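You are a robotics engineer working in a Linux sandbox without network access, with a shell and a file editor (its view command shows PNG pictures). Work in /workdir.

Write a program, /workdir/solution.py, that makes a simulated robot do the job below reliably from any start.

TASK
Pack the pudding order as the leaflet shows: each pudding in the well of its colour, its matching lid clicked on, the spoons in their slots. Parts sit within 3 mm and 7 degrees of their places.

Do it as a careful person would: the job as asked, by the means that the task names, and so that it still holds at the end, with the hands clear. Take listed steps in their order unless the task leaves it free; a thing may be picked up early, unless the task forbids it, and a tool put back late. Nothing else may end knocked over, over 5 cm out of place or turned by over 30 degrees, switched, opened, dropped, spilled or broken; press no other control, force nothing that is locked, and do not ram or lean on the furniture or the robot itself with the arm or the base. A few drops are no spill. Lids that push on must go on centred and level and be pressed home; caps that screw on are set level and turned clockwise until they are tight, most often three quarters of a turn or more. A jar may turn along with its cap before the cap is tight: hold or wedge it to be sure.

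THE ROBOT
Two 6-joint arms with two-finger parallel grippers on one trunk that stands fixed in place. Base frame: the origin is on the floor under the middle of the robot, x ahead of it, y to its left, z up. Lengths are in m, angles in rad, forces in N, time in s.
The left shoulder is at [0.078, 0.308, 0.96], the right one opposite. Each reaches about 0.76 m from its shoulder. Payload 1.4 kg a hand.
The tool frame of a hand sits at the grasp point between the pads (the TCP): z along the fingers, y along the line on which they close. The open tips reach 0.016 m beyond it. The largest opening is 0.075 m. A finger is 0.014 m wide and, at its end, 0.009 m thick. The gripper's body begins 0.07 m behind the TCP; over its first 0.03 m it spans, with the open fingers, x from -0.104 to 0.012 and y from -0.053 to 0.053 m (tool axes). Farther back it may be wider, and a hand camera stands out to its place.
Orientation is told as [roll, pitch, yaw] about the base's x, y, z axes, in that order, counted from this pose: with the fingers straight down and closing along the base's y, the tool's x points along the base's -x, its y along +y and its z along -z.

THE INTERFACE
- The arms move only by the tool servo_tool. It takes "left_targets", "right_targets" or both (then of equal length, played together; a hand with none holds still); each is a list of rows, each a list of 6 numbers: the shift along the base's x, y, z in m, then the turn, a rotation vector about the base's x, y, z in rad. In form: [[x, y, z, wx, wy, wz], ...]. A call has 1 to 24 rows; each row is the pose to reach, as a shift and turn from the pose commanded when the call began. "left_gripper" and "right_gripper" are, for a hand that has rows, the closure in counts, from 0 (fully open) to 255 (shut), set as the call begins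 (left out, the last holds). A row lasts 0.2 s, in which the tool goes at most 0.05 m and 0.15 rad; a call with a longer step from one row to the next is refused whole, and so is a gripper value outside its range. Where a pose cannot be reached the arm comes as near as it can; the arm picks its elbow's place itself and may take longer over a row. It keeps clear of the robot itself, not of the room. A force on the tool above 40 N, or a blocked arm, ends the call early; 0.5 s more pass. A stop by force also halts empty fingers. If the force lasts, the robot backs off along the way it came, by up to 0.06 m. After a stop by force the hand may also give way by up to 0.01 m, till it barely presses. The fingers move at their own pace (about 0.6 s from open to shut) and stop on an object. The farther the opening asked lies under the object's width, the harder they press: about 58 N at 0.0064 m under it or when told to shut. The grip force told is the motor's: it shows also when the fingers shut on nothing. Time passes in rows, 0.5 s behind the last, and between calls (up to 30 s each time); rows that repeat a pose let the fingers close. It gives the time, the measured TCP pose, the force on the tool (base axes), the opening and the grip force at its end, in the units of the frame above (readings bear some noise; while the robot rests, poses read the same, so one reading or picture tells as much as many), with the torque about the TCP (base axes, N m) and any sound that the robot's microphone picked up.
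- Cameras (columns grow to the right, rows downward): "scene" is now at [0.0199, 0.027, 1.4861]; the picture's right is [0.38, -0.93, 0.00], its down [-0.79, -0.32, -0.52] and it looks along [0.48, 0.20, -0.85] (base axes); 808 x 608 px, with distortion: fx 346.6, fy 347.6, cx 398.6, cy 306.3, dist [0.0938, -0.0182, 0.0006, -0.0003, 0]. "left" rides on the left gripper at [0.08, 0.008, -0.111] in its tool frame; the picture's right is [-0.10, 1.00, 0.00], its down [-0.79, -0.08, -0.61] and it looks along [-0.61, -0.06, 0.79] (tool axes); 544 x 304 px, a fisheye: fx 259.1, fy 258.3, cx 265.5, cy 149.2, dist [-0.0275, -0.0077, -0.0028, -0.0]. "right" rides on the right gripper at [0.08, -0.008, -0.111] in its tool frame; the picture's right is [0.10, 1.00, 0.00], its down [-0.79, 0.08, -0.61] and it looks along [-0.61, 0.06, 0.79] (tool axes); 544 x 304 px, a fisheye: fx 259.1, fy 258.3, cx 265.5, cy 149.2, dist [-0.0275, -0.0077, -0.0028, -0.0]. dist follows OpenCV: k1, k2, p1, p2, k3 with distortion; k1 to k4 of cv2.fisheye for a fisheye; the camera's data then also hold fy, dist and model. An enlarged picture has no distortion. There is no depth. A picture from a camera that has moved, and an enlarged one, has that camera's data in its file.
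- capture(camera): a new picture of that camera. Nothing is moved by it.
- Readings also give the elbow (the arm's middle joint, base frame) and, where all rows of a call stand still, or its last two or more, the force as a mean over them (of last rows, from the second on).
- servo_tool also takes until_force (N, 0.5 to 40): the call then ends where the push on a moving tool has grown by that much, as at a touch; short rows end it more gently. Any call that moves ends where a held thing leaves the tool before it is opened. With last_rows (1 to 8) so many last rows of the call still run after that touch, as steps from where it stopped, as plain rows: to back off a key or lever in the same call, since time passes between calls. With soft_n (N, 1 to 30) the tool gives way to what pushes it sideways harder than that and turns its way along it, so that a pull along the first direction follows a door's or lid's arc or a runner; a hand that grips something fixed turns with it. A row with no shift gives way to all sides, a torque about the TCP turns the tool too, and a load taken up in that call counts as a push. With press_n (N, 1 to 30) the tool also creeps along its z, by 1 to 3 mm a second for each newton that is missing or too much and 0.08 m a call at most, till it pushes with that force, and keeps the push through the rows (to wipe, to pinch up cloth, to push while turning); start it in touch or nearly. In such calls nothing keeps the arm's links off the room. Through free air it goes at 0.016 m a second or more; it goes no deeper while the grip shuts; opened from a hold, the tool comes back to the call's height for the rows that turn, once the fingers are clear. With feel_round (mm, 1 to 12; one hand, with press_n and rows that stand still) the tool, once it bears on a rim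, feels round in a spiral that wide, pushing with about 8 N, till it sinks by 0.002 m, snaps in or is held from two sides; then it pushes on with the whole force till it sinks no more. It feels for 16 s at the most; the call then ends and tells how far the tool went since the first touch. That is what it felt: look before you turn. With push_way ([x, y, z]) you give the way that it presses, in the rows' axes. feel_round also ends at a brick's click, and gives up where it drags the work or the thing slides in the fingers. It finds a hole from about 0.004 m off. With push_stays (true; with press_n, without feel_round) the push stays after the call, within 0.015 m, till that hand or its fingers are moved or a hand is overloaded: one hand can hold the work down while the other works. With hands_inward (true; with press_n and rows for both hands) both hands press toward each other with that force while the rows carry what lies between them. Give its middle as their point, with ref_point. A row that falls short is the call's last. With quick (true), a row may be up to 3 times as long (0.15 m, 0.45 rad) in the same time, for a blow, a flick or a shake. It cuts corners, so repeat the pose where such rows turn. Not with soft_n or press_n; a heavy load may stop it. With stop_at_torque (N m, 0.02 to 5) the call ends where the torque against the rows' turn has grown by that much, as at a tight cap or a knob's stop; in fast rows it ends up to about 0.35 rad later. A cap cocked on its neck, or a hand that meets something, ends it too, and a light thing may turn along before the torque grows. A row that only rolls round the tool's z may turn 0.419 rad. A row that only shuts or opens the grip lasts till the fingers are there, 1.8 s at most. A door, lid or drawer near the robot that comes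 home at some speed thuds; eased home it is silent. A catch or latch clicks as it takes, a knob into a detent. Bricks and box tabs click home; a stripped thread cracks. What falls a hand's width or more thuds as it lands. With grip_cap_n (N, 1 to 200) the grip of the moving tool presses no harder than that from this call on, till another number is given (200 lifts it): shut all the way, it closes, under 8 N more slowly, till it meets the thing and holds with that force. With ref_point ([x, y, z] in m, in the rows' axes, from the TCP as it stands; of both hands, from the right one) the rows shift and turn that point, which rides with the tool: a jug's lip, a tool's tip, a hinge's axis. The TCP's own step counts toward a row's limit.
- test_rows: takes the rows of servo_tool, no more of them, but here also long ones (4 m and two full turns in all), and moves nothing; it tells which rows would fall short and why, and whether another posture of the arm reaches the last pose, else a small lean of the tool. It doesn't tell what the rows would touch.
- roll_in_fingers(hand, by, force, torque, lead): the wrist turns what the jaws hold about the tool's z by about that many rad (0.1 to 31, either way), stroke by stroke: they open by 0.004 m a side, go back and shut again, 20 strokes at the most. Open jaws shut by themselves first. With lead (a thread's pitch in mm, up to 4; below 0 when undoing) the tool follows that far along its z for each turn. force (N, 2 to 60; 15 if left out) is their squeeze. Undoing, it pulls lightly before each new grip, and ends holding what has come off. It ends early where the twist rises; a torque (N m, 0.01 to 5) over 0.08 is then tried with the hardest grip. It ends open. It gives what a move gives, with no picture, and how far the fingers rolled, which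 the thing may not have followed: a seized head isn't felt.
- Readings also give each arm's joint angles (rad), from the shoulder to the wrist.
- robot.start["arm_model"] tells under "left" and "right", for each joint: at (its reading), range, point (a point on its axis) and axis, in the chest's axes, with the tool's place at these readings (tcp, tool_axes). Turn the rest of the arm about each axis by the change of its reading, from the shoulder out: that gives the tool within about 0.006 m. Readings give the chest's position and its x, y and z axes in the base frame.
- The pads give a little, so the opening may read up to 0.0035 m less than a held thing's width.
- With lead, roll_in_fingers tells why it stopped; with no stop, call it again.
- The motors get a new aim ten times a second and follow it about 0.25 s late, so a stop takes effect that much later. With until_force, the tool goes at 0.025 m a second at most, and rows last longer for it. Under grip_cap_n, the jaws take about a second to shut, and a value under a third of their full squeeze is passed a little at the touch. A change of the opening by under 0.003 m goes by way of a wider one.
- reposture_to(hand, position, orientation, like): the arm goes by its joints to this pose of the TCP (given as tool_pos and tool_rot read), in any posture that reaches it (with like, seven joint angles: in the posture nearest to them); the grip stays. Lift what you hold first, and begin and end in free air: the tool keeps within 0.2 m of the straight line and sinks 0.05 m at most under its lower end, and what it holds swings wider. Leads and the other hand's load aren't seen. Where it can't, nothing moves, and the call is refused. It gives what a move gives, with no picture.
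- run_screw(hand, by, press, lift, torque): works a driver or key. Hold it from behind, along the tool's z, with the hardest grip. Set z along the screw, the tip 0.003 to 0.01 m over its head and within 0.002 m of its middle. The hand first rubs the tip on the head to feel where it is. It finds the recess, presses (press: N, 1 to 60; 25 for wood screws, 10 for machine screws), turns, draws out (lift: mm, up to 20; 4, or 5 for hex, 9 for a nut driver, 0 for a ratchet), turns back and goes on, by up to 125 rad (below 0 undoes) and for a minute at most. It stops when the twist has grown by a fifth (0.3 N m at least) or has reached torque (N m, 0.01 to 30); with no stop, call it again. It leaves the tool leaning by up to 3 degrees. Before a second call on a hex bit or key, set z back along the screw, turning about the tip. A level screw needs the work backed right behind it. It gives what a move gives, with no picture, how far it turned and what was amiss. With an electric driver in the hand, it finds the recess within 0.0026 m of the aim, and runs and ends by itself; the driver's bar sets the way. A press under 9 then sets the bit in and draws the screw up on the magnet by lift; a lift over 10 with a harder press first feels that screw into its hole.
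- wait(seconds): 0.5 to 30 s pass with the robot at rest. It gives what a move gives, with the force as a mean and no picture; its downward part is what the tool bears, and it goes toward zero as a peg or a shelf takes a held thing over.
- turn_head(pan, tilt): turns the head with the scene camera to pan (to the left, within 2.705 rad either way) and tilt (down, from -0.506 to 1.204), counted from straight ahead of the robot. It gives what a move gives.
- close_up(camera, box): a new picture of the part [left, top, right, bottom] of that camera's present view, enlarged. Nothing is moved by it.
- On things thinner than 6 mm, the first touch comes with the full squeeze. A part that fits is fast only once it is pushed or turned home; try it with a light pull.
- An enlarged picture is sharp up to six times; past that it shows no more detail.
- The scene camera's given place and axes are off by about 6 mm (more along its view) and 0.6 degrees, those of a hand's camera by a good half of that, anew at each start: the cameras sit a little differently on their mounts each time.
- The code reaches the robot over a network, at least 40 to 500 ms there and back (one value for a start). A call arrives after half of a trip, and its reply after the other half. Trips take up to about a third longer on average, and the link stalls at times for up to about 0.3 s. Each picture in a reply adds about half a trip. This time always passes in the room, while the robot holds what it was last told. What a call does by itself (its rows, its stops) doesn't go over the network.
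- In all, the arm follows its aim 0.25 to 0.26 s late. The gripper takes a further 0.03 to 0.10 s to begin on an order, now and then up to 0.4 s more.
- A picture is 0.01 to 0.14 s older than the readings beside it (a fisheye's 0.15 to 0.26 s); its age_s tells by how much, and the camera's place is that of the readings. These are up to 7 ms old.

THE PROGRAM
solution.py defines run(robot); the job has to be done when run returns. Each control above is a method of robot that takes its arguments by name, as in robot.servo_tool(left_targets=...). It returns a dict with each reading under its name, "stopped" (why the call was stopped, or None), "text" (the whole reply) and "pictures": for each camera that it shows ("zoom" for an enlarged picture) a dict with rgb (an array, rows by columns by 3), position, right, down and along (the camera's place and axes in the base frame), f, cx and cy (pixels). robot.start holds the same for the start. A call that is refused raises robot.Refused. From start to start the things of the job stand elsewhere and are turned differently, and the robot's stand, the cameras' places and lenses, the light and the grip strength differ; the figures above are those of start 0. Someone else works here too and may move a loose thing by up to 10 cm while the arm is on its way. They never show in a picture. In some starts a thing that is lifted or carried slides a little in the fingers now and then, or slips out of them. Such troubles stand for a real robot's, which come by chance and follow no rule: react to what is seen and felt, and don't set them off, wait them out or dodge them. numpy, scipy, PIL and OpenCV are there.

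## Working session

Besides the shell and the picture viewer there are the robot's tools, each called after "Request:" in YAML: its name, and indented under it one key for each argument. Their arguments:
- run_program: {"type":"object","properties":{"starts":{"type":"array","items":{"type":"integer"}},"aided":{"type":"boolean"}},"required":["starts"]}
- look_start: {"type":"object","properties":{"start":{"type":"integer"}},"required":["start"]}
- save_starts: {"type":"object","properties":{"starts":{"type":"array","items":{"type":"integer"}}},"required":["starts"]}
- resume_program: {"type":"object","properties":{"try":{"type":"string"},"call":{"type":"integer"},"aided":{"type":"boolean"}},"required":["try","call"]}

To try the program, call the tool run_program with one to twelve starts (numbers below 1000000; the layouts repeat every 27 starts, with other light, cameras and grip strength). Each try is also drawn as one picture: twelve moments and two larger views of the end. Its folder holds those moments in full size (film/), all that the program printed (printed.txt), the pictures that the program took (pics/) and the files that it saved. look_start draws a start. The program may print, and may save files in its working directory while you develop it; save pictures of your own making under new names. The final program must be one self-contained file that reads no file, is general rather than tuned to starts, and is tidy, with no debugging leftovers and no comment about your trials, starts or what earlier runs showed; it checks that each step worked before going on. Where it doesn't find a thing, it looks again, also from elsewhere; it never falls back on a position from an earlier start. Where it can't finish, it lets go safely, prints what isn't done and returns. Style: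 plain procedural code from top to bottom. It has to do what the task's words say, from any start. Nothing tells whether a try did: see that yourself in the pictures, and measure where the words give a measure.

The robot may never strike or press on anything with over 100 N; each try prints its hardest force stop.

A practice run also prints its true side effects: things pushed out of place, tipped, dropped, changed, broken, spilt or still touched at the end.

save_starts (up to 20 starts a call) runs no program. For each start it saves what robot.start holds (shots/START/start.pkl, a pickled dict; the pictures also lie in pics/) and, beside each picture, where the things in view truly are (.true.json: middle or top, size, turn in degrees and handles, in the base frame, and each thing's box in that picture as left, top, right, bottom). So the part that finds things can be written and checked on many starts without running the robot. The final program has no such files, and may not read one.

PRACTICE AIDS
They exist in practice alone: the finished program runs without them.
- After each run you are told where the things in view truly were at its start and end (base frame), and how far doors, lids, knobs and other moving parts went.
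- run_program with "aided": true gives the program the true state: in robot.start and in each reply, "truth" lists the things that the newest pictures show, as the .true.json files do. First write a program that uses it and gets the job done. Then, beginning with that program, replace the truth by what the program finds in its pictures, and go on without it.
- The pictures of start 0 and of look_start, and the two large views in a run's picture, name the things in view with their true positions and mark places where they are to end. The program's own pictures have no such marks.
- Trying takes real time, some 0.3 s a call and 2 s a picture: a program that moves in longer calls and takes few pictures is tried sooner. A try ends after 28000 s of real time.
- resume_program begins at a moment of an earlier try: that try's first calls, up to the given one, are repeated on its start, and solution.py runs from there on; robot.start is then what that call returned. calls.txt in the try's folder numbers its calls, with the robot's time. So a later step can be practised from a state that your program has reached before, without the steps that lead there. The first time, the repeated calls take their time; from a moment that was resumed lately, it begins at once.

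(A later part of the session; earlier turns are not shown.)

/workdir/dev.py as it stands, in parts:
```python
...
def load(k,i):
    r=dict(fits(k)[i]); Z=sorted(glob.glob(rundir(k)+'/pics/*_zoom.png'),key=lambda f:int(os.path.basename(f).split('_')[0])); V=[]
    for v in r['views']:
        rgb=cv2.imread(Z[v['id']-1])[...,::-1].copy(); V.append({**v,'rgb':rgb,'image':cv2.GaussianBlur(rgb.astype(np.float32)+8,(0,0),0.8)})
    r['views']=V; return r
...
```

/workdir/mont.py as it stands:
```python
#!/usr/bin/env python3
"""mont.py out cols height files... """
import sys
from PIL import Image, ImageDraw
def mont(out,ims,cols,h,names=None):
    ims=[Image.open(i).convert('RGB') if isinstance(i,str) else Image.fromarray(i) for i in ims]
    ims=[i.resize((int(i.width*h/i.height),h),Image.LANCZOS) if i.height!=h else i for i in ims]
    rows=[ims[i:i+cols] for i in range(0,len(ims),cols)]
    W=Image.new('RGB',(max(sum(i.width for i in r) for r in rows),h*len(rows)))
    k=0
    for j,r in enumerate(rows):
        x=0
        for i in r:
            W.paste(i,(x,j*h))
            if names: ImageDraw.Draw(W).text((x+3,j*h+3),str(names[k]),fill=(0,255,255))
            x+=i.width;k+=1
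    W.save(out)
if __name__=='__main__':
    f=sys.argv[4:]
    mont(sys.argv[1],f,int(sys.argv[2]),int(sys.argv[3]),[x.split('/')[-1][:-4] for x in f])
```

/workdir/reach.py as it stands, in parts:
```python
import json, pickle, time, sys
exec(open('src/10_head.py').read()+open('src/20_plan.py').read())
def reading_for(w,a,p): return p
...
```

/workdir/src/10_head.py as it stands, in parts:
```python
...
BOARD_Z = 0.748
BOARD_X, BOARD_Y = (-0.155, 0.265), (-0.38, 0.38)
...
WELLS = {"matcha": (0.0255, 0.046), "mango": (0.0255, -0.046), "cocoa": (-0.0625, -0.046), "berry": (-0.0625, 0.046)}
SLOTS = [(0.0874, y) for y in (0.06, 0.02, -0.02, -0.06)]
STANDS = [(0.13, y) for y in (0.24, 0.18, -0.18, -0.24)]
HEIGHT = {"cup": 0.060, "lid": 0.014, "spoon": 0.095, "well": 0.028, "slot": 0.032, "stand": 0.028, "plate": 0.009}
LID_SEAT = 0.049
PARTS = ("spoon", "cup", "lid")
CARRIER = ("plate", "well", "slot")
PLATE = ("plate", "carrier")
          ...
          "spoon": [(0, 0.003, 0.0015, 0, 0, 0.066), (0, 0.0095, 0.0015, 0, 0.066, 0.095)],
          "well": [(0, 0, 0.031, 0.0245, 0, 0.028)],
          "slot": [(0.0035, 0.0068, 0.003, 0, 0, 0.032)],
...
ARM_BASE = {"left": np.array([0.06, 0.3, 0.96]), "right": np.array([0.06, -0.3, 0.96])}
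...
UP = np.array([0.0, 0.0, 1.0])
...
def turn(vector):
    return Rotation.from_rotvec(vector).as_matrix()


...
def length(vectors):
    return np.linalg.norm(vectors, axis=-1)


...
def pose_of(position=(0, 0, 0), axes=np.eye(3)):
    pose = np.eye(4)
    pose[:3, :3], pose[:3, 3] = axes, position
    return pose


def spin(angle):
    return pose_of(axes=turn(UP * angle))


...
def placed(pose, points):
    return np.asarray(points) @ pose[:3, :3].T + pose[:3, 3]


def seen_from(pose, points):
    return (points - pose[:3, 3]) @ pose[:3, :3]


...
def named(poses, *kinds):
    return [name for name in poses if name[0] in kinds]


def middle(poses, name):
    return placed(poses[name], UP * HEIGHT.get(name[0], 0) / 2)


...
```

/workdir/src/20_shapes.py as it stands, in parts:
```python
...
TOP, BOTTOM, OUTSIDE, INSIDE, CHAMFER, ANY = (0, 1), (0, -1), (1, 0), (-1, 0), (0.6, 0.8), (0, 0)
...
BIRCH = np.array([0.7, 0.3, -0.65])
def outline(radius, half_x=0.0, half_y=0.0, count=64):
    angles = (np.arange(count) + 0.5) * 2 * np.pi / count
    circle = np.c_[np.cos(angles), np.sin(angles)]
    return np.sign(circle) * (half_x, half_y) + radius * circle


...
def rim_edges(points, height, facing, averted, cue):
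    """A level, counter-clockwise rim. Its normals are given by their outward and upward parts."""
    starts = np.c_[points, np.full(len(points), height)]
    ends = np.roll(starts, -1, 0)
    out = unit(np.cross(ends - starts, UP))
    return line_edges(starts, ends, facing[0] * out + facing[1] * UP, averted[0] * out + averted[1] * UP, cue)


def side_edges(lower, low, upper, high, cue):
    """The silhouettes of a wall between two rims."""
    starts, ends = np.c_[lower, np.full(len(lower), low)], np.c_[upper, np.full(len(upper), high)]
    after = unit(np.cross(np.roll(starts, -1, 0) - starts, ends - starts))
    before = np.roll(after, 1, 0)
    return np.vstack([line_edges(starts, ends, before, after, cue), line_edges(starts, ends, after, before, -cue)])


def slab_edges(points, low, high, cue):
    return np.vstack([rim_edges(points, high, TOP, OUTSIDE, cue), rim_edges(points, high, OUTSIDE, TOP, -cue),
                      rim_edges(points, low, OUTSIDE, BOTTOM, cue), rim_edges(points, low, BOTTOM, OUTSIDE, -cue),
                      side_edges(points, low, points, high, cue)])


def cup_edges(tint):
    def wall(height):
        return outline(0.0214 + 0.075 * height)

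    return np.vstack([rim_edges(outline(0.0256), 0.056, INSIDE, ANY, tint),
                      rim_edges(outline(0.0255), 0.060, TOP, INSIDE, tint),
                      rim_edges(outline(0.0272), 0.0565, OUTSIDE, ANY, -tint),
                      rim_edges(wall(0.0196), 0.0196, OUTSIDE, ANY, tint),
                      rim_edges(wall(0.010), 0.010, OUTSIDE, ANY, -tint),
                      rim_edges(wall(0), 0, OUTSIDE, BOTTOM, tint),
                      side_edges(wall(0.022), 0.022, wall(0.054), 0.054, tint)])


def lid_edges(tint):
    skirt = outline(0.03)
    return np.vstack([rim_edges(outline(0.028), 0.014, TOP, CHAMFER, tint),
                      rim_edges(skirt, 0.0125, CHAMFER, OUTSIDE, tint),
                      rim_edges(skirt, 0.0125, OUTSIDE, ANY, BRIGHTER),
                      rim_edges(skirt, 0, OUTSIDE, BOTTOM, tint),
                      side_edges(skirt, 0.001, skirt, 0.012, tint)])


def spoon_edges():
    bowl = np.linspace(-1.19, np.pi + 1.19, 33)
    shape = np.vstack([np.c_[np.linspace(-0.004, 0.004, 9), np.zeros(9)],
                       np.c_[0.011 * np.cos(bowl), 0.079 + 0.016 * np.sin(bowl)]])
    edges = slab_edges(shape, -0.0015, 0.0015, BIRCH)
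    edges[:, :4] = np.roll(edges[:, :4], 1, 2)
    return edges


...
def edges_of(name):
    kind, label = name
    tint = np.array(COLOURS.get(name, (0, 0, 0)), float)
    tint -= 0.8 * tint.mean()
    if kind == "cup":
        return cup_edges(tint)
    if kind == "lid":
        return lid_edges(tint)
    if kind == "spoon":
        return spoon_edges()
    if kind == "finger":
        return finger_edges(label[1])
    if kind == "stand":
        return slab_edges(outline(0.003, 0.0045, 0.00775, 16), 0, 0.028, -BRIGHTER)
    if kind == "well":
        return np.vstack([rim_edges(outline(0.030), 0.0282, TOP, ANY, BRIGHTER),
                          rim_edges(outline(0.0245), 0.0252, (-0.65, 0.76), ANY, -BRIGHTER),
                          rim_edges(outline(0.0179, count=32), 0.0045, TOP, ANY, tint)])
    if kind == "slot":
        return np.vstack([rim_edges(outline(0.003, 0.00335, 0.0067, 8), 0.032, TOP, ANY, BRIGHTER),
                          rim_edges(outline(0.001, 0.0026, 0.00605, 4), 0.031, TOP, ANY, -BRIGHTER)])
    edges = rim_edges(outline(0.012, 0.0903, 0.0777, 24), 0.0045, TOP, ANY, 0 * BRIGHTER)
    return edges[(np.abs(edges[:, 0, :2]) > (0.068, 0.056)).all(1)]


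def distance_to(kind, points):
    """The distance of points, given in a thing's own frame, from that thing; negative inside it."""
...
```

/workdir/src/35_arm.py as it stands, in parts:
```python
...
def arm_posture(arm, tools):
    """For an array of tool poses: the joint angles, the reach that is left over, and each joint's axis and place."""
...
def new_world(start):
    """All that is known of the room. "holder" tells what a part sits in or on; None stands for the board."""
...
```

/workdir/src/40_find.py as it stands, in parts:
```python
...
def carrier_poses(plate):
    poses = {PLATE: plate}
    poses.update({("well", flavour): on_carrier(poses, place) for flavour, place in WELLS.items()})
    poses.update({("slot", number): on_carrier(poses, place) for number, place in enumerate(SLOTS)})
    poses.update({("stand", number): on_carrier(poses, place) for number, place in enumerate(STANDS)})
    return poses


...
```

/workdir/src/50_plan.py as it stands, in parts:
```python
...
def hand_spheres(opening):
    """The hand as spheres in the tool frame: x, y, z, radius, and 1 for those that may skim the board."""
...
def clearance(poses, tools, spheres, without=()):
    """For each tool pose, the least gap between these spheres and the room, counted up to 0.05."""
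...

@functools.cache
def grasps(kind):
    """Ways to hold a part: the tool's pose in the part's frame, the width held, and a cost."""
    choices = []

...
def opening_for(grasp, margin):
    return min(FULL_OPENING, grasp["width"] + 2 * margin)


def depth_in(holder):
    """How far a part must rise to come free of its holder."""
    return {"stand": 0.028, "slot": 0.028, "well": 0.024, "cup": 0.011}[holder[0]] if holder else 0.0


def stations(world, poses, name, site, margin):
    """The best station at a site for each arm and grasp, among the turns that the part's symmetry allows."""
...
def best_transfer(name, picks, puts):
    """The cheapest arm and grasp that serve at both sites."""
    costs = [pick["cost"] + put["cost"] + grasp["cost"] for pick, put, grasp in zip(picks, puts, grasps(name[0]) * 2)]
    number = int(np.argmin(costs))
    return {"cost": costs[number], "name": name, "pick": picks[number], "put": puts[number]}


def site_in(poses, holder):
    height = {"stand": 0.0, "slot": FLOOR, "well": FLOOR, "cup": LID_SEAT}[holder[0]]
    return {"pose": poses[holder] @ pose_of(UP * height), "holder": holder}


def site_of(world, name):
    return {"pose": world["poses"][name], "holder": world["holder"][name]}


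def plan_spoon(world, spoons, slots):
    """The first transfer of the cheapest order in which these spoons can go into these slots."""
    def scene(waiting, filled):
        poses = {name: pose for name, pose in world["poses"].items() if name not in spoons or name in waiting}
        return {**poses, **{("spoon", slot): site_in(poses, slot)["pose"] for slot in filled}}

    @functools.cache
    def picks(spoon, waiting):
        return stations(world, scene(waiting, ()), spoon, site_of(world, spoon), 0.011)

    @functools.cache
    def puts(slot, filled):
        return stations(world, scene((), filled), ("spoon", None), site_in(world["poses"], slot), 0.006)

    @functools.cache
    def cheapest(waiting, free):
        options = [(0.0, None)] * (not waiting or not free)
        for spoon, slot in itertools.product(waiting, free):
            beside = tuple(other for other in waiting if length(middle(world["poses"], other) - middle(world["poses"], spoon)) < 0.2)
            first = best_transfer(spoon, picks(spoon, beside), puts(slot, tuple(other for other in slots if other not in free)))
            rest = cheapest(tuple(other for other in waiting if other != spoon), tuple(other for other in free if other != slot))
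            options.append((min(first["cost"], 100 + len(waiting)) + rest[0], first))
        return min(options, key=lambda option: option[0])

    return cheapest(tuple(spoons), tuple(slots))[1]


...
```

View /workdir/tmp/a.png

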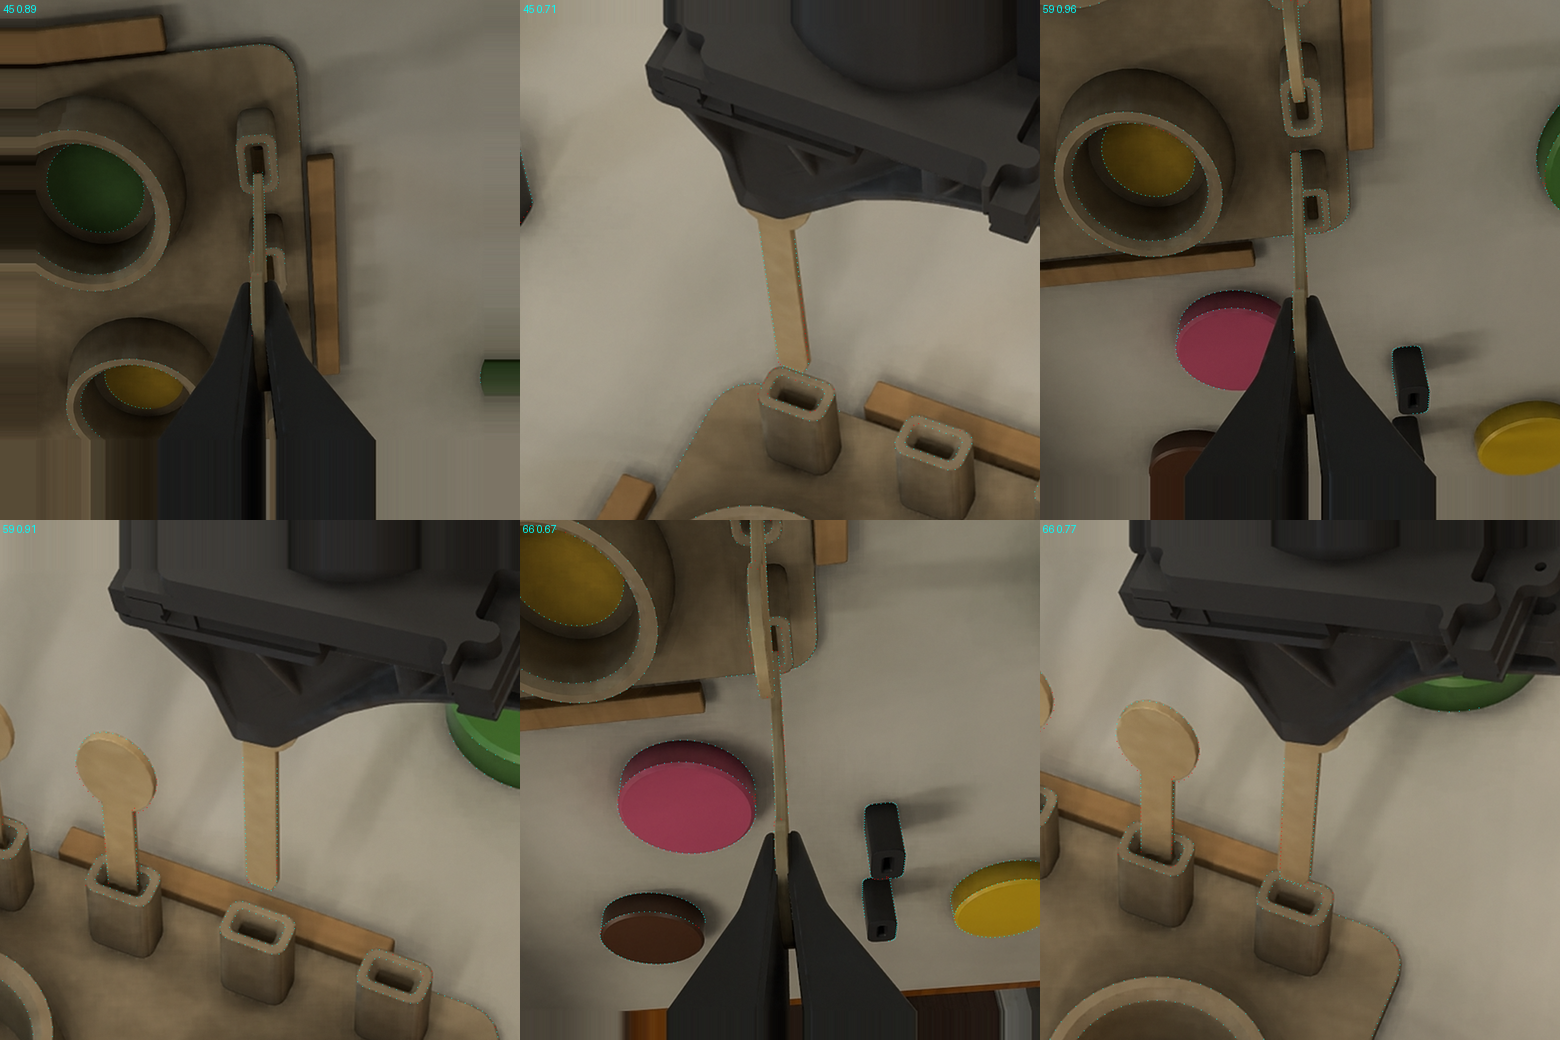

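```bash
cd /workdir; python3 - <<'E'
s=open('src/20_shapes.py').read()
a=s.index('def cup_edges'); b=s.index('def lid_edges')
s=s[:a]+'''def cup_edges(tint):
    def wall(height):
        return outline(0.0225 + 0.07 * height)

    return np.vstack([rim_edges(outline(0.0257), 0.0549, INSIDE, ANY, tint),
                      rim_edges(outline(0.0259), 0.060, TOP, INSIDE, tint),
                      rim_edges(outline(0.0267), 0.055, OUTSIDE, ANY, -tint),
                      rim_edges(wall(0.0215), 0.0215, OUTSIDE, ANY, tint),
                      rim_edges(wall(0.0116), 0.0116, OUTSIDE, ANY, -tint),
                      rim_edges(wall(0.0015), 0.0015, OUTSIDE, BOTTOM, tint),
                      side_edges(wall(0.022), 0.022, wall(0.052), 0.052, tint)])


'''+s[b:]
s=s.replace('outline(0.028), 0.014, TOP, CHAMFER','outline(0.0283), 0.014, TOP, CHAMFER')
s=s.replace('slab_edges(shape, -0.0015, 0.0015, BIRCH)','slab_edges(shape, -0.0014, 0.0014, BIRCH)')
s=s.replace('outline(0.003, 0.0045, 0.00775, 16), 0, 0.028','outline(0.003, 0.0045, 0.0074, 16), 0, 0.0283')
s=s.replace('outline(0.030), 0.0282, TOP','outline(0.030), 0.0284, TOP').replace('outline(0.0245), 0.0252,','outline(0.0245), 0.0254,')
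s=s.replace('outline(0.003, 0.00335, 0.0067, 8), 0.032','outline(0.003, 0.0034, 0.0067, 8), 0.032').replace('outline(0.001, 0.0026, 0.00605, 4), 0.031','outline(0.001, 0.0031, 0.0062, 4), 0.0322')
open('src/20_shapes.py','w').write(s)
s=open('src/10_head.py').read()
s=s.replace('LID_SEAT = 0.049','LID_SEAT = 0.053').replace('(0, 0, 0.031, 0.0245, 0, 0.028)','(0, 0, 0.031, 0.0228, 0, 0.028)').replace('(0.0874, y)','(0.0873, y)')
open('src/10_head.py','w').write(s)
E
cat reach.py | head -40; grep -A22 "PUT lid" runs/009_start0/say.txt | cut -c1-250
```

```text
import json, pickle, time, sys
exec(open('src/10_head.py').read()+open('src/20_plan.py').read())
def reading_for(w,a,p): return p
FL=dict(green='matcha',yellow='mango',pink='berry',brown='cocoa')
def truth_world(s):
    T=json.load(open(f'shots/{s}/pics/000_scene.true.json'))['things']
    sp=[t for t in T if 'spoon' in t['name']]; R=turn(UP*np.radians(sp[0]['yaw']+90)); c=np.mean([t['centre'] for t in sp],0)-R@[0.13,0,0]; c[2]=BOARD_Z
    w=dict(carrier=pose_of(c,R),parts={}); w['stands']=[on_carrier(w,p) for p in STANDS]
    for i in range(4): w['parts'][f'spoon {i}']=dict(kind='spoon',pose=w['stands'][i])
    for t in T:
        n=t['name'].split()
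        if n[-1]=='pudding': w['parts'][n[0]+' cup']=dict(kind='cup',pose=pose_of([*t['centre'][:2],BOARD_Z]))
        if n[-1]=='lid': w['parts'][FL[n[0]]+' lid']=dict(kind='lid',pose=pose_of([*t['centre'][:2],BOARD_Z]))
    if 'cocoa cup' not in w['parts']: w['parts']['cocoa cup']=dict(kind='cup',pose=pose_of([0.7,0.3,BOARD_Z]))
    return w
def d(p): return 'NONE' if p['cost']==np.inf else f"{p['arm'][0]}{p['grasp']['tilt']}{'E' if p['grasp']['width']==0.022 else ''}:{p['cost']:.1f}"
if __name__=='__main__':
  for s in range(27):
    w=truth_world(s); out=[]; t=time.time()
    sp=list(range(4)); sl=list(range(4))
    while sp:
        P=[(plan_transfer(w,f'spoon {i}',dict(pose=w['stands'][i],rise=0.036,**{'in':[f'stand {i}']}),dict(pose=on_carrier(w,SLOTS[j],FLOOR),rise=0.036,**{'in':[f'slot {j}']})),i,j) for i in sp for j in sl[:1]]
        p,i,j=min(P,key=lambda x:x[0]['cost']); out.append(f's{i}>{j} '+d(p)); sp.remove(i); sl.remove(j); w['parts'][f'spoon {i}']['pose']=on_carrier(w,SLOTS[j],FLOOR)
    for k in('cup','lid'):
      out.append('|')
      for f in WELLS:
        n=f+' '+k; g=on_carrier(w,WELLS[f],FLOOR+(LID_SEAT if k=='lid' else 0))
        p=plan_transfer(w,n,dict(pose=w['parts'][n]['pose'],rise=0.02,**{'in':[]}),dict(pose=g,rise=0.034 if k=='cup' else 0.02,**{'in':[f+' well',f+' cup']}))
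        if p['cost']>5:
            q=min((best_station(w,a,k,w['parts'][n]['pose'],g_,0.011,obstacles(w,[n]),0.01)['cost']+g_['cost'],a[0],g_['tilt'],round(g_['pose'][0,3],3)) for a in ARMS for g_ in grasp_choices(k)); out.append(d(p)+f'(pick {q[1]}{q[2]} {q[3]}:{q[0]:.1f})')
        else: out.append(d(p))
        w['parts'][n]['pose']=g
    print(s,' '.join(out),round(time.time()-t,1),flush=True)
[46 98] PUT lid:mango r 25 0.06 spin 57.3 cost 0.0 cup:mango
[47 100]   servo r 5 cmd [-0.3, -0.2, 116.8] [-0.0, 0.0, -0.0] miss [5.2, 2.1, 12.1] [0.6, -1.3, 0.0] F [-5.5, -2.2, -0.7] w 57.9 58.0   
[48 103]   servo r 10 cmd [-183.0, 211.8, -12.5] [-0.7, 2.3, -16.0] miss [-2.2, -0.9, -5.2] [-0.2, 1.1, -0.2] F [-2.6, -3.8, 0.1] w 57.9 57.7   
[49 105]   servo r 3 cmd [2.3, 1.0, -39.7] [0.0, -1.1, 0.2] miss [-0.8, -0.6, -0.6] [-0.1, 0.2, -0.1] F [0.5, 1.9, 0.5] w 57.9 58.0   
[50 105] LOOK fit51 r cup:mango ok hand [1.5, -0.8, -6.0] [-0.5, -1.1, 0.4] bias [1.4, -8.5, -8.0] [-2.5, -0.7, -1.0]  target [-0.6, -0.4, 1.1] [-0.2, -0.6, 0.1] inhand [-0.6, 0.3, 1.2] [0.0, -0.1, -0.0] fix [0.63] r/cuman=0.59 r/liman=0.92
[50 105]    rel [2.4, 0.2, 24.6] [-0.5, -0.4, 0.2] [('mango pudding', [0.354, 0.164, 0.782], 0), ('yellow pudding lid', [0.355, 0.163, 0.834], 1)]
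[51 108]   servo r 2 cmd [-2.3, -0.3, -5.6] [0.5, 0.4, -0.2] miss [-0.2, -1.8, -5.3] [-0.4, 0.1, 0.3] F [0.3, 1.4, -0.4] w 57.9 58.0   
[52 109]   servo r 2 cmd [0.2, 1.3, 1.6] [0.2, -0.0, -0.2] miss [-0.1, 0.9, 1.2] [0.1, -0.1, -0.1] F [1.5, 1.0, 0.1] w 57.9 58.2   
[52 109]  homed [0.1, -0.3, -0.5] in 1
[53 109] LOOK fit52 r cup:mango ok hand [0.4, -0.2, -0.5] [0.0, -0.0, 0.0] bias [1.8, -8.7, -8.5] [-2.5, -0.7, -1.0]  target [-0.4, -0.3, -0.2] [0.5, 0.5, -0.0] inhand [0.1, 0.1, -0.2] [0.0, 0.0, 0.0] fix [0.57] r/cuman=0.55 r/liman=0.91
[53 109]    rel [0.1, 1.2, 16.9] [-0.7, -0.7, 0.1] [('mango pudding', [0.354, 0.164, 0.782], 0), ('yellow pudding lid', [0.353, 0.163, 0.826], 1)]
[54 112]   servo r 3 cmd [-0.0, -0.8, -13.9] [0.0, 0.0, 0.0] miss [1.0, 1.4, 6.4] [0.6, -0.3, -0.1] F [2.3, 3.2, 0.1] w 57.9 57.4   
[55 112] LOOK fit53 r cup:mango ok hand [-0.0, 0.4, 0.3] [0.1, -0.0, 0.1] bias [1.7, -8.4, -8.2] [-2.4, -0.7, -0.9]  target [0.0, -0.6, 0.9] [-0.0, -0.7, 0.0] inhand [0.7, 0.2, -1.1] [-0.0, 0.4, -0.0] fix [0.51] r/sp1=1.00 r/cuman=0.45 r/liman=0.87
[55 112]    rel [0.1, 1.6, 9.7] [-0.4, -0.8, 0.1] [('mango pudding', [0.354, 0.164, 0.782], 0), ('yellow pudding lid', [0.354, 0.164, 0.818], 0)]
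[56 114]   servo r 2 cmd [0.0, 0.0, -8.0] [0.0, 0.0, 0.0] miss [1.0, 0.5, 2.2] [0.3, -0.1, -0.0] F [0.0, -0.5, 1.1] w 57.9 57.9   
[57 116]   servo r 2 cmd [0.0, 0.0, -8.0] [0.0, 0.0, 0.0] miss [-0.3, -0.2, 6.7] [0.1, -0.1, -0.0] F [2.0, 1.7, 3.1] w 57.9 57.9   {'heard': 'snap'}
[58 117]   servo r 2 cmd [0.0, 0.0, -8.0] [0.0, 0.0, 0.0] miss [0.2, 0.5, 7.5] [0.0, -0.0, 0.0] F [-0.1, 0.7, 7.1] w 57.9 57.3   
[59 119]   servo r 2 cmd [0.0, 0.0, -8.0] [0.0, 0.0, 0.0] miss [0.7, 0.4, 7.6] [0.2, -0.1, -0.1] F [1.1, 0.9, 9.8] w 57.9 57.4   
[60 120]   servo r 2 cmd [0.0, 0.0, -8.0] [0.0, 0.0, 0.0] miss [-0.3, 1.0, 7.5] [0.6, -0.4, 0.1] F [-0.4, -1.0, 11.6] w 57.9 57.8   
[61 122]   servo r 2 cmd [0.0, 0.0, -8.0] [0.0, 0.0, 0.0] miss [0.9, 0.1, 7.4] [0.1, -0.1, -0.1] F [-0.8, -2.5, 14.7] w 57.9 57.4   
[62 123]   servo r 2 cmd [0.0, 0.0, -8.0] [0.0, 0.0, 0.0] miss [0.5, 0.2, 7.5] [0.2, -0.0, -0.1] F [-1.7, -4.3, 16.7] w 57.9 57.7   
[63 124]   servo r 2 cmd [0.0, 0.0, -8.0] [0.0, 0.0, 0.0] miss [0.5, -0.1, 7.5] [0.0, 0.0, 0.0] F [-4.8, -8.7, 17.4] w 57.9 57.8   
[64 124] LOOK fit54 r cup:mango FAIL hand [-1.3, -0.7, -3.8] [-0.2, 0.1, -0.0] bias [1.6, -8.5, -8.4] [-2.4, -0.7, -0.9]  target [-0.1, -0.1, -1.0] [0.4, 0.3, -0.0] inhand [0.2, -0.0, -0.0] [0.1, 2.2, -0.1] fix [0.1] r/sp1=0.72 r/cuman=0.37 r/liman=0
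```

```bash
cd /workdir; export OMP_NUM_THREADS=1 OPENBLAS_NUM_THREADS=1; cp -r src old/src_v1; python3 - <<'E'
s=open('src/50_plan.py').read()
s=s.replace('"well": 0.024, "cup": 0.011}','"well": 0.024, "cup": 0.007}')
a=s.index('def plan_spoon')
s=s[:a]+'''def next_spoon(world, spoons, slots):
    """The spoon and slot that come first in the cheapest order of filling these slots."""
    def scene(waiting, filled):
        poses = {name: pose for name, pose in world["poses"].items() if name not in spoons or name in waiting}
        return {**poses, **{("spoon", slot): site_in(poses, slot)["pose"] for slot in filled}}

    @functools.cache
    def picks(spoon, waiting):
        return stations(world, scene(waiting, ()), spoon, site_of(world, spoon), PICK_MARGIN)

    @functools.cache
    def puts(slot, filled):
        return stations(world, scene((), filled), ("spoon", None), site_in(world["poses"], slot), PUT_MARGIN)

    @functools.cache
    def cheapest(waiting, free):
        options = [(0.0, None, None)] * (not waiting or not free)
        for spoon, slot in itertools.product(waiting, free):
            beside = tuple(other for other in waiting if length(middle(world["poses"], other) - middle(world["poses"], spoon)) < 0.2)
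            first = best_transfer(spoon, picks(spoon, beside), puts(slot, tuple(other for other in slots if other not in free)))
            rest = cheapest(tuple(other for other in waiting if other != spoon), tuple(other for other in free if other != slot))
            options.append((min(first["cost"], 100 + len(waiting)) + rest[0], spoon, slot))
        return min(options, key=lambda option: option[0])

    return cheapest(tuple(spoons), tuple(slots))[1:]


def spare_sites(world, name):
    """Places to set a part down on the way: empty stands for a spoon, else the roomiest spots on the board."""
    poses = world["poses"]
    if name[0] == "spoon":
        return [site_in(poses, stand) for stand in named(poses, "stand") if stand not in world["holder"].values()]
    xs, ys = (np.arange(low + 0.045, high - 0.045, 0.01) for low, high in (BOARD_X, BOARD_Y))
    spots = placed(poses[PLATE], [(x, y, 0.005) for x in xs for y in ys])
    room = np.min([distance_to(other[0], seen_from(poses[other], spots))
                   for other in named(poses, "deck", "plate", "stand", *PARTS)], 0)
    sites = []
    while room.max() > 0.045 and len(sites) < 10:
        sites.append({"pose": pose_of([*spots[room.argmax(), :2], BOARD_Z]), "holder": None})
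        room[length(spots - spots[room.argmax()]) < 0.07] = 0
    return sites


def plan_transfer(world, name, holder):
    """A transfer to this holder, or to a spare site from which another grasp or the other arm does better."""
    poses = world["poses"]
    picks = stations(world, poses, name, site_of(world, name), PICK_MARGIN)
    puts = stations(world, poses, name, site_in(poses, holder), PUT_MARGIN)
    best = best_transfer(name, picks, puts)
    if best["cost"] > REGRASP_COST:
        for site in spare_sites(world, name):
            there = stations(world, poses, name, site, PICK_MARGIN)
            first = best_transfer(name, picks, there)
            first["cost"] += REGRASP_COST + best_transfer(name, there, puts)["cost"]
            best = min(best, first, key=lambda plan: plan["cost"])
    return best
'''
s=s.replace('''

@functools.cache
def grasps''','''

PICK_MARGIN, PUT_MARGIN = 0.011, 0.006
REGRASP_COST = 6


@functools.cache
def grasps''')
open('src/50_plan.py','w').write(s)
E
cat > reach.py <<'E'
from dev import *
FL=dict(green='matcha',yellow='mango',pink='berry',brown='cocoa')
def truth_things(T):
    sp=[t for t in T if 'spoon' in t['name']]; R=turn(UP*np.radians(sp[0]['yaw']+90)); c=np.mean([t['centre'] for t in sp],0)-R@[0.13,0,0]; c[2]=BOARD_Z
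    P=carrier_poses(pose_of(c,R))
    for i in range(4): P['spoon',i]=P['stand',i]
    for t in T:
        n=t['name'].split()
        if n[-1]=='pudding': P['cup',n[0]]=pose_of([*t['centre'][:2],BOARD_Z])
        if n[-1]=='lid': P['lid',FL[n[0]]]=pose_of([*t['centre'][:2],BOARD_Z])
    return P
def truth_world(s):
    w=new_world(pickle.load(open(f'shots/{s}/start.pkl','rb')))
    w['poses'].update(truth_things(json.load(open(f'shots/{s}/pics/000_scene.true.json'))['things']))
    for n in named(w['poses'],*PARTS): w['holder'][n]=('stand',n[1]) if n[0]=='spoon' else None
    return w
def d(p):
    if p['cost']==np.inf: return 'NONE'
    g=p['pick']['grasp']; R=g['tool']; t=round(np.degrees(np.arccos(-R[2,2])))
    return f"{p['pick']['arm'][0]}{t}{'E' if g['width']==0.022 else ''}{'s%d'%round(-R[0,3]*1000) if p['name'][0]=='cup' and R[0,3] else ''}:{p['cost']:.0f}"
def do(w,n,h,out):
    for k in range(2):
        p=plan_transfer(w,n,h); out.append(d(p))
        s=p['put']['site'] if p['cost']<np.inf else site_in(w['poses'],h)
        w['poses'][n],w['holder'][n]=s['pose'],s['holder']
        if s['holder']==h: break
        out[-1]+='>>'
if __name__=='__main__':
  for s in eval(sys.argv[1]):
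    w=truth_world(s); out=[]; t=time.time(); sp=[('spoon',i) for i in range(4)]; sl=[('slot',i) for i in range(4)]
    while sp:
        a,b=next_spoon(w,sp,sl); out.append(f'{a[1]}>{b[1]}'); do(w,a,b,out); sp.remove(a); sl.remove(b)
    t1=time.time()-t
    for k,h in(('cup','well'),('lid','cup')):
        out.append('|')
        for f in WELLS:
            if (k,f) in w['poses'] and (h,f) in w['poses']: do(w,(k,f),(h,f),out)
    print(s,' '.join(out),round(t1),round(time.time()-t),flush=True)
E
(python3 reach.py "range(0,27,2)" > tmp/r0.txt &  python3 reach.py "range(1,27,2)" > tmp/r1.txt; wait); sort -n tmp/r0.txt tmp/r1.txt
```

```text
0 1>0 l0:1 0>1 l10:1 2>2 l10:0 3>3 l20:1 | l15:2 l22:0 l12:0 l0:0 | l10:0 l25:0 l10:0 l10:0 17 24
1 1>2 r50:1 0>3 r58:2 3>1 r10:0 2>0 r20:0 | l22:0 l32:0 r42:1 l12:0 | r10:0 l18:0 r10:0 r10:0 14 20
2 3>2 r30:1 1>1 l30:1 0>0 l20:2 2>3 r30:1 | l32:0 l22:0 l12:0 l12:0 | r18:0 r10:0 r10:0 l32:1 18 24
3 1>0 r58:2 0>1 r72:7 3>3 r10:0 2>2 r20:0 | l22:0 NONE l32:0 l22:0 | l18:0 r10:0 r10:0 r18:0 14 21
4 0>0 l10:1 2>1 r30:1 1>2 l10:0 3>3 r20:1 | l22:0 l22:0 l22:0 l12:0 | l10:0 r18:1 r10:0 r25:0 18 25
5 3>2 r30:1 1>1 l30:1 0>0 l20:2 2>3 r30:1 | l22:0 l32:0 l12:0 l12:0 | r18:0 r25:0 r10:0 r10:0 15 20
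6 1>2 r50:2 0>3 r65:3 3>1 r10:0 2>0 r20:0 | l32:0 l32:0 l12:0 l50:1 | r10:0 r10:0 r25:5 r10:0 15 21
7 1>2 r40:1 0>3 r58:2 2>1 r10:0 3>0 r10:0 | r58:3 l50:1 l12:0 l22:0 | r18:0 r0:0 r10:0 r25:0 18 24
8 0>1 l10:0 2>2 l0:1 1>0 l10:0 3>3 l10:0 | l22:0 l22:0 l22:0 l12:0 | l10:0 l10:0 l10:0 l10:0 15 22
9 3>1 r10:0 0>2 r50:1 1>3 r40:1 2>0 r10:0 | l22:0 l32:0 r42:1 l12:0 | r10:0 r10:0 r18:0 r10:0 19 26
10 2>3 l0:1 0>2 l10:1 1>1 l10:0 3>0 l10:0 | l22:0 l22:0 l12:0 l12:0 | l0:1 l10:0 l10:0 l10:0 18 24
11 0>0 l10:1 2>1 r30:1 1>2 l10:0 3>3 r20:1 | l22:0 l22:0 l32:0 l12:0 | r18:0 r18:0 l10:0 r18:0 22 31
12 1>1 l68E:13 2>2 r30:0 3>3 r30:0 0>0 NONE | l32:0 r58:3 r22:0 l58:2 | r40:2 l18:0 l10:0 l10:0 15 22
13 0>0 l10:1 2>1 r30:1 1>2 l10:0 3>3 r20:1 | l22:0 l22:0 l12:0 l12:0 | r18:0 r18:0 r10:0 r18:0 20 26
14 1>2 r50:2 0>3 r65:3 3>1 r10:0 2>0 r20:0 | l32:0 r50:2 l22:0 NONE | r10:0 r25:3 r25:5 r10:0 14 22
15 0>1 l10:1 1>0 l0:1 2>2 l10:0 3>3 l10:0 | l22:0 l22:0 l22:0 l0:0 | l25:0 l10:0 l10:0 l10:0 18 24
16 1>2 l10:0 3>1 r10:0 0>3 l20:1 2>0 r20:1 | l22:0 l22:0 l12:0 l15:2 | r10:0 r10:0 r10:0 r10:0 18 24
17 0>1 l10:1 1>0 l0:1 2>2 l10:0 3>3 l10:0 | l22:0 l22:0 l12:0 l0:0 | l10:0 l10:0 l10:0 l10:0 16 20
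18 1>0 r58:2 0>3 l60E:11 3>2 r10:0 2>1 r20:0 | l22:0 r42:1 l58:2 | l18:0 l18:0 r18:0 12 17
19 1>0 r58:2 0>1 r72:7 3>3 r10:0 2>2 r20:0 | l32:0 r50:2 r12:0 l22:0 | l18:0 l18:0 r10:0 r18:0 13 18
20 1>2 r50:1 0>3 r58:2 3>1 r10:0 2>0 r20:0 | l22:0 l68s18:14 l12:0 r42:1 | r10:0 r10:0 r18:0 r0:1 14 22
21 0>1 l10:1 1>0 l0:1 2>2 l10:0 3>3 l10:0 | l22:0 l22:0 l22:0 l0:0 | l10:0 l10:0 l10:0 l18:0 15 19
22 0>1 l10:0 1>2 l0:1 2>0 l10:0 3>3 l10:0 | l22:0 l22:0 l22:0 l12:0 | l10:0 l10:0 l10:0 l10:0 12 17
23 0>0 l10:0 3>3 r10:1 2>2 r10:0 1>1 l20:1 | l22:0 l32:0 l12:0 l12:0 | r18:0 r10:0 r10:0 r18:0 16 21
24 0>0 l10:0 3>3 r10:1 2>2 r10:0 1>1 l20:1 | l22:0 l22:0 l12:0 l12:0 | r10:0 r18:0 r10:0 r18:0 16 21
25 3>2 r30:1 1>1 l30:1 0>0 l20:2 2>3 r30:1 | l22:0 l22:0 l42:1 l12:0 | r18:0 l18:0 r10:0 r25:0 15 21
26 0>0 l10:0 3>3 r10:1 2>2 r10:0 1>1 l20:1 | l22:0 l22:0 l22:0 l12:0 | r25:0 r10:0 r10:0 r18:0 19 24
```

```bash
cd /workdir; export OMP_NUM_THREADS=1 OPENBLAS_NUM_THREADS=1; cat > tmp/why.py <<'E'
import sys; sys.path.insert(0,'.')
from reach import *
import matplotlib
E
python3 -c "import matplotlib" 2>&1; cat > tmp/why.py <<'E'
import sys; sys.path.insert(0,'.')
from reach import *
def why(w,n,arm):
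    P=w['poses']; site=site_of(w,n); print(n,np.round(P[n][:3,3],3))
    o=(site['pose'][:3,3]-ARM_BASE[arm]); az=np.arctan2(o[1],o[0])
    for g in grasps(n[0]):
        t=round(np.degrees(np.arccos(-g['tool'][2,2])))
        if t<57: continue
        line=[]
        for a in ([az+np.radians(x) for x in (-15,0,15)] if n[0]!='spoon' else [0,np.pi]):
            T=(site['pose']@spin(a)@g['tool'])[None]; sp=hand_spheres(opening_for(g,0.011)); ap=arm_posture(arm,T)
            gaps={m:clearance({PLATE:P[PLATE],m:P[m]},T,sp,[] if m==PLATE else [PLATE])[0] for m in named(P,*CARRIER,'stand',*PARTS) if m not in (n,site['holder'])}
            m=min(gaps,key=gaps.get); line.append(f"spare {ap['spare'][0]*1000:.0f} j {np.round(ap['joints'][0,3:],1)} gap {gaps[m]*1000:.0f} {m[0]}{m[1]}")
        print(t,g['width'],round(g['tool'][0,3]*1000),' | '.join(line))
for s,n,arm,gone in ((3,('cup','mango'),'left',[('cup','matcha')]),(14,('cup','berry'),'right',[('cup',f) for f in('matcha','mango','cocoa')]),(14,('cup','berry'),'left',[('cup',f) for f in('matcha','mango','cocoa')]),(12,('spoon',0),'left',[])):
    w=truth_world(s)
    for m in named(w['poses'],'spoon')+gone:
        if m!=n: w['poses'].pop(m)
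    why(w,n,arm)
E
python3 tmp/why.py; python3 - <<'E'
import cv2,sys
sys.path.insert(0,'/workdir')
from mont import mont
mont('/workdir/tmp/a.png',[cv2.imread(f'/workdir/shots/{s}/pics/000_scene.png')[120:520,150:680,::-1].copy() for s in (3,12,14,18)],2,600,['3','12','14','18'])
E
```

```text
Traceback (most recent call last):
  File "<string>", line 1, in <module>
    import matplotlib
ModuleNotFoundError: No module named 'matplotlib'
('cup', 'mango') [0.776 0.122 0.748]
58 0.053 0 spare -27 j [ 0.4 -0.3  0.2] gap -6 cupcocoa | spare -21 j [ 0.3 -0.   0. ] gap -16 cupcocoa | spare -27 j [ 0.4  0.3 -0.2] gap -16 cupcocoa
65 0.053 0 spare -9 j [ 0.2 -0.3  0.1] gap -5 cupcocoa | spare -3 j [ 0.2 -0.   0. ] gap -24 cupcocoa | spare -9 j [ 0.2  0.3 -0.1] gap -21 cupcocoa
60 0.053 -7 spare -15 j [ 0.3 -0.3  0.2] gap -5 cupcocoa | spare -9 j [ 0.3 -0.   0. ] gap -17 cupcocoa | spare -15 j [ 0.3  0.3 -0.2] gap -17 cupcocoa
64 0.053 -7 spare -5 j [ 0.2 -0.3  0.1] gap -3 cupcocoa | spare 2 j [ 0.1 -0.   0. ] gap -26 cupcocoa | spare -5 j [ 0.2  0.3 -0.1] gap -21 cupcocoa
68 0.053 -7 spare 4 j [-0.  -0.3  0.1] gap -4 cupcocoa | spare 11 j [-0.1 -0.   0. ] gap -21 cupcocoa | spare 4 j [-0.   0.3 -0.1] gap -21 cupcocoa
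60 0.053 -13 spare -9 j [ 0.3 -0.3  0.2] gap -3 cupcocoa | spare -3 j [ 0.3 -0.   0. ] gap -17 cupcocoa | spare -9 j [ 0.3  0.3 -0.2] gap -17 cupcocoa
64 0.053 -13 spare 1 j [ 0.2 -0.3  0.1] gap -2 cupcocoa | spare 8 j [ 0. -0.  0.] gap -26 cupcocoa | spare 1 j [ 0.2  0.3 -0.1] gap -19 cupcocoa
68 0.053 -13 spare 10 j [-0.1 -0.3  0.1] gap -2 cupcocoa | spare 17 j [-0.2 -0.   0. ] gap -21 cupcocoa | spare 10 j [-0.1  0.3 -0.1] gap -20 cupcocoa
60 0.053 -18 spare -4 j [ 0.3 -0.3  0.2] gap -1 cupcocoa | spare 2 j [ 0.2 -0.   0. ] gap -17 cupcocoa | spare -4 j [ 0.3  0.3 -0.2] gap -15 cupcocoa
64 0.053 -18 spare 6 j [ 0.1 -0.3  0.1] gap 1 cupcocoa | spare 13 j [-0. -0.  0.] gap -26 cupcocoa | spare 6 j [ 0.1  0.3 -0.1] gap -16 cupcocoa
68 0.053 -18 spare 15 j [-0.1 -0.3  0.1] gap -0 cupcocoa | spare 22 j [-0.2 -0.   0. ] gap -21 cupcocoa | spare 15 j [-0.1  0.3 -0.1] gap -17 cupcocoa
('cup', 'berry') [0.783 0.062 0.748]
58 0.053 0 spare -98 j [ 0.3 -0.3  0.2] gap 29 platecarrier | spare -92 j [ 0.3 -0.   0. ] gap 21 stand1 | spare -98 j [ 0.3  0.3 -0.2] gap 4 stand1
65 0.053 0 spare -80 j [ 0.2 -0.3  0.1] gap 12 platecarrier | spare -74 j [ 0.2 -0.   0. ] gap 12 platecarrier | spare -80 j [ 0.2  0.3 -0.1] gap -3 stand1
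60 0.053 -7 spare -86 j [ 0.3 -0.3  0.2] gap 28 platecarrier | spare -80 j [0.3 0.  0. ] gap 20 stand1 | spare -86 j [ 0.3  0.3 -0.2] gap 0 stand1
64 0.053 -7 spare -75 j [ 0.2 -0.3  0.1] gap 19 platecarrier | spare -69 j [ 0.2 -0.  -0. ] gap 17 stand1 | spare -75 j [ 0.2  0.3 -0.1] gap -8 stand1
68 0.053 -7 spare -66 j [ 0.1 -0.3  0.1] gap 9 platecarrier | spare -60 j [ 0.1 -0.   0. ] gap 9 platecarrier | spare -66 j [ 0.1  0.3 -0.1] gap -9 stand1
60 0.053 -13 spare -80 j [ 0.3 -0.3  0.2] gap 28 platecarrier | spare -74 j [0.3 0.  0. ] gap 20 stand1 | spare -80 j [ 0.3  0.3 -0.2] gap -0 stand1
64 0.053 -13 spare -70 j [ 0.2 -0.3  0.1] gap 19 platecarrier | spare -63 j [ 0.2 -0.   0. ] gap 17 stand1 | spare -70 j [ 0.2  0.3 -0.1] gap -9 stand1
68 0.053 -13 spare -61 j [ 0.1 -0.3  0.1] gap 9 platecarrier | spare -54 j [ 0.1 -0.  -0. ] gap 9 platecarrier | spare -61 j [ 0.1  0.3 -0.1] gap -15 stand1
60 0.053 -18 spare -75 j [ 0.3 -0.3  0.2] gap 28 platecarrier | spare -69 j [0.3 0.  0. ] gap 21 stand1 | spare -75 j [ 0.3  0.3 -0.2] gap -0 stand1
64 0.053 -18 spare -65 j [ 0.2 -0.3  0.1] gap 19 platecarrier | spare -58 j [ 0.2 -0.   0. ] gap 18 stand1 | spare -65 j [ 0.2  0.3 -0.1] gap -9 stand1
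68 0.053 -18 spare -56 j [ 0.1 -0.3  0.1] gap 9 platecarrier | spare -49 j [ 0.1 -0.  -0. ] gap 9 platecarrier | spare -56 j [ 0.1  0.3 -0.1] gap -19 stand1
('cup', 'berry') [0.783 0.062 0.748]
58 0.053 0 spare -50 j [ 0.4 -0.3  0.2] gap 29 platecarrier | spare -45 j [ 0.3  0.  -0. ] gap 29 platecarrier | spare -50 j [ 0.4  0.3 -0.2] gap 29 platecarrier
65 0.053 0 spare -32 j [ 0.2 -0.3  0.1] gap 12 platecarrier | spare -26 j [0.2 0.  0. ] gap 12 platecarrier | spare -32 j [ 0.2  0.3 -0.1] gap 12 platecarrier
60 0.053 -7 spare -38 j [ 0.3 -0.3  0.2] gap 28 platecarrier | spare -32 j [ 0.3 -0.   0. ] gap 28 platecarrier | spare -38 j [ 0.3  0.3 -0.2] gap 28 platecarrier
64 0.053 -7 spare -28 j [ 0.2 -0.3  0.1] gap 19 platecarrier | spare -22 j [0.2 0.  0. ] gap 19 platecarrier | spare -28 j [ 0.2  0.3 -0.1] gap 19 platecarrier
68 0.053 -7 spare -19 j [ 0.1 -0.3  0.1] gap 9 platecarrier | spare -13 j [0.1 0.  0. ] gap 9 platecarrier | spare -19 j [ 0.1  0.3 -0.1] gap 9 platecarrier
60 0.053 -13 spare -33 j [ 0.3 -0.3  0.2] gap 28 platecarrier | spare -26 j [0.3 0.  0. ] gap 28 platecarrier | spare -33 j [ 0.3  0.3 -0.2] gap 28 platecarrier
64 0.053 -13 spare -22 j [ 0.2 -0.3  0.1] gap 19 platecarrier | spare -16 j [ 0.2 -0.   0. ] gap 19 platecarrier | spare -22 j [ 0.2  0.3 -0.1] gap 19 platecarrier
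68 0.053 -13 spare -13 j [ 0.1 -0.3  0.1] gap 9 platecarrier | spare -7 j [ 0.1  0.  -0. ] gap 9 platecarrier | spare -13 j [ 0.1  0.3 -0.1] gap 9 platecarrier
60 0.053 -18 spare -28 j [ 0.3 -0.3  0.2] gap 28 platecarrier | spare -21 j [0.3 0.  0. ] gap 28 platecarrier | spare -28 j [ 0.3  0.3 -0.2] gap 28 platecarrier
64 0.053 -18 spare -18 j [ 0.2 -0.3  0.1] gap 19 platecarrier | spare -11 j [0.2 0.  0. ] gap 19 platecarrier | spare -18 j [ 0.2  0.3 -0.1] gap 19 platecarrier
68 0.053 -18 spare -9 j [ 0.1 -0.3  0.1] gap 9 platecarrier | spare -2 j [ 0.1 -0.   0. ] gap 9 platecarrier | spare -9 j [ 0.1  0.3 -0.1] gap 9 platecarrier
('spoon', 0) [0.785 0.134 0.748]
58 0.003 0 spare -112 j [ 0.9  0.9 -0.9] gap 35 cupmango | spare -334 j [ 2.2 -0.7  2.6] gap 50 platecarrier
65 0.003 0 spare -98 j [ 0.7  1.  -0.8] gap 33 platecarrier | spare -350 j [ 2.3 -0.8  2.7] gap 41 platecarrier
72 0.003 0 spare -84 j [ 0.5  1.1 -0.7] gap 16 platecarrier | spare -364 j [ 2.4 -0.8  2.8] gap 24 platecarrier
60 0.022 0 spare -49 j [ 0.4 -0.6  0.4] gap 42 stand1 | spare -375 j [ 2.4  0.4 -2.9] gap 27 platecarrier
68 0.022 0 spare -29 j [ 0.2 -0.6  0.3] gap 32 platecarrier | spare -394 j [ 2.5  0.4 -3. ] gap 1 platecarrier
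75 0.022 0 spare -17 j [ 0.1 -0.7  0.2] gap 16 platecarrier | spare -408 j [ 2.6  0.5 -3. ] gap -19 platecarrier
```

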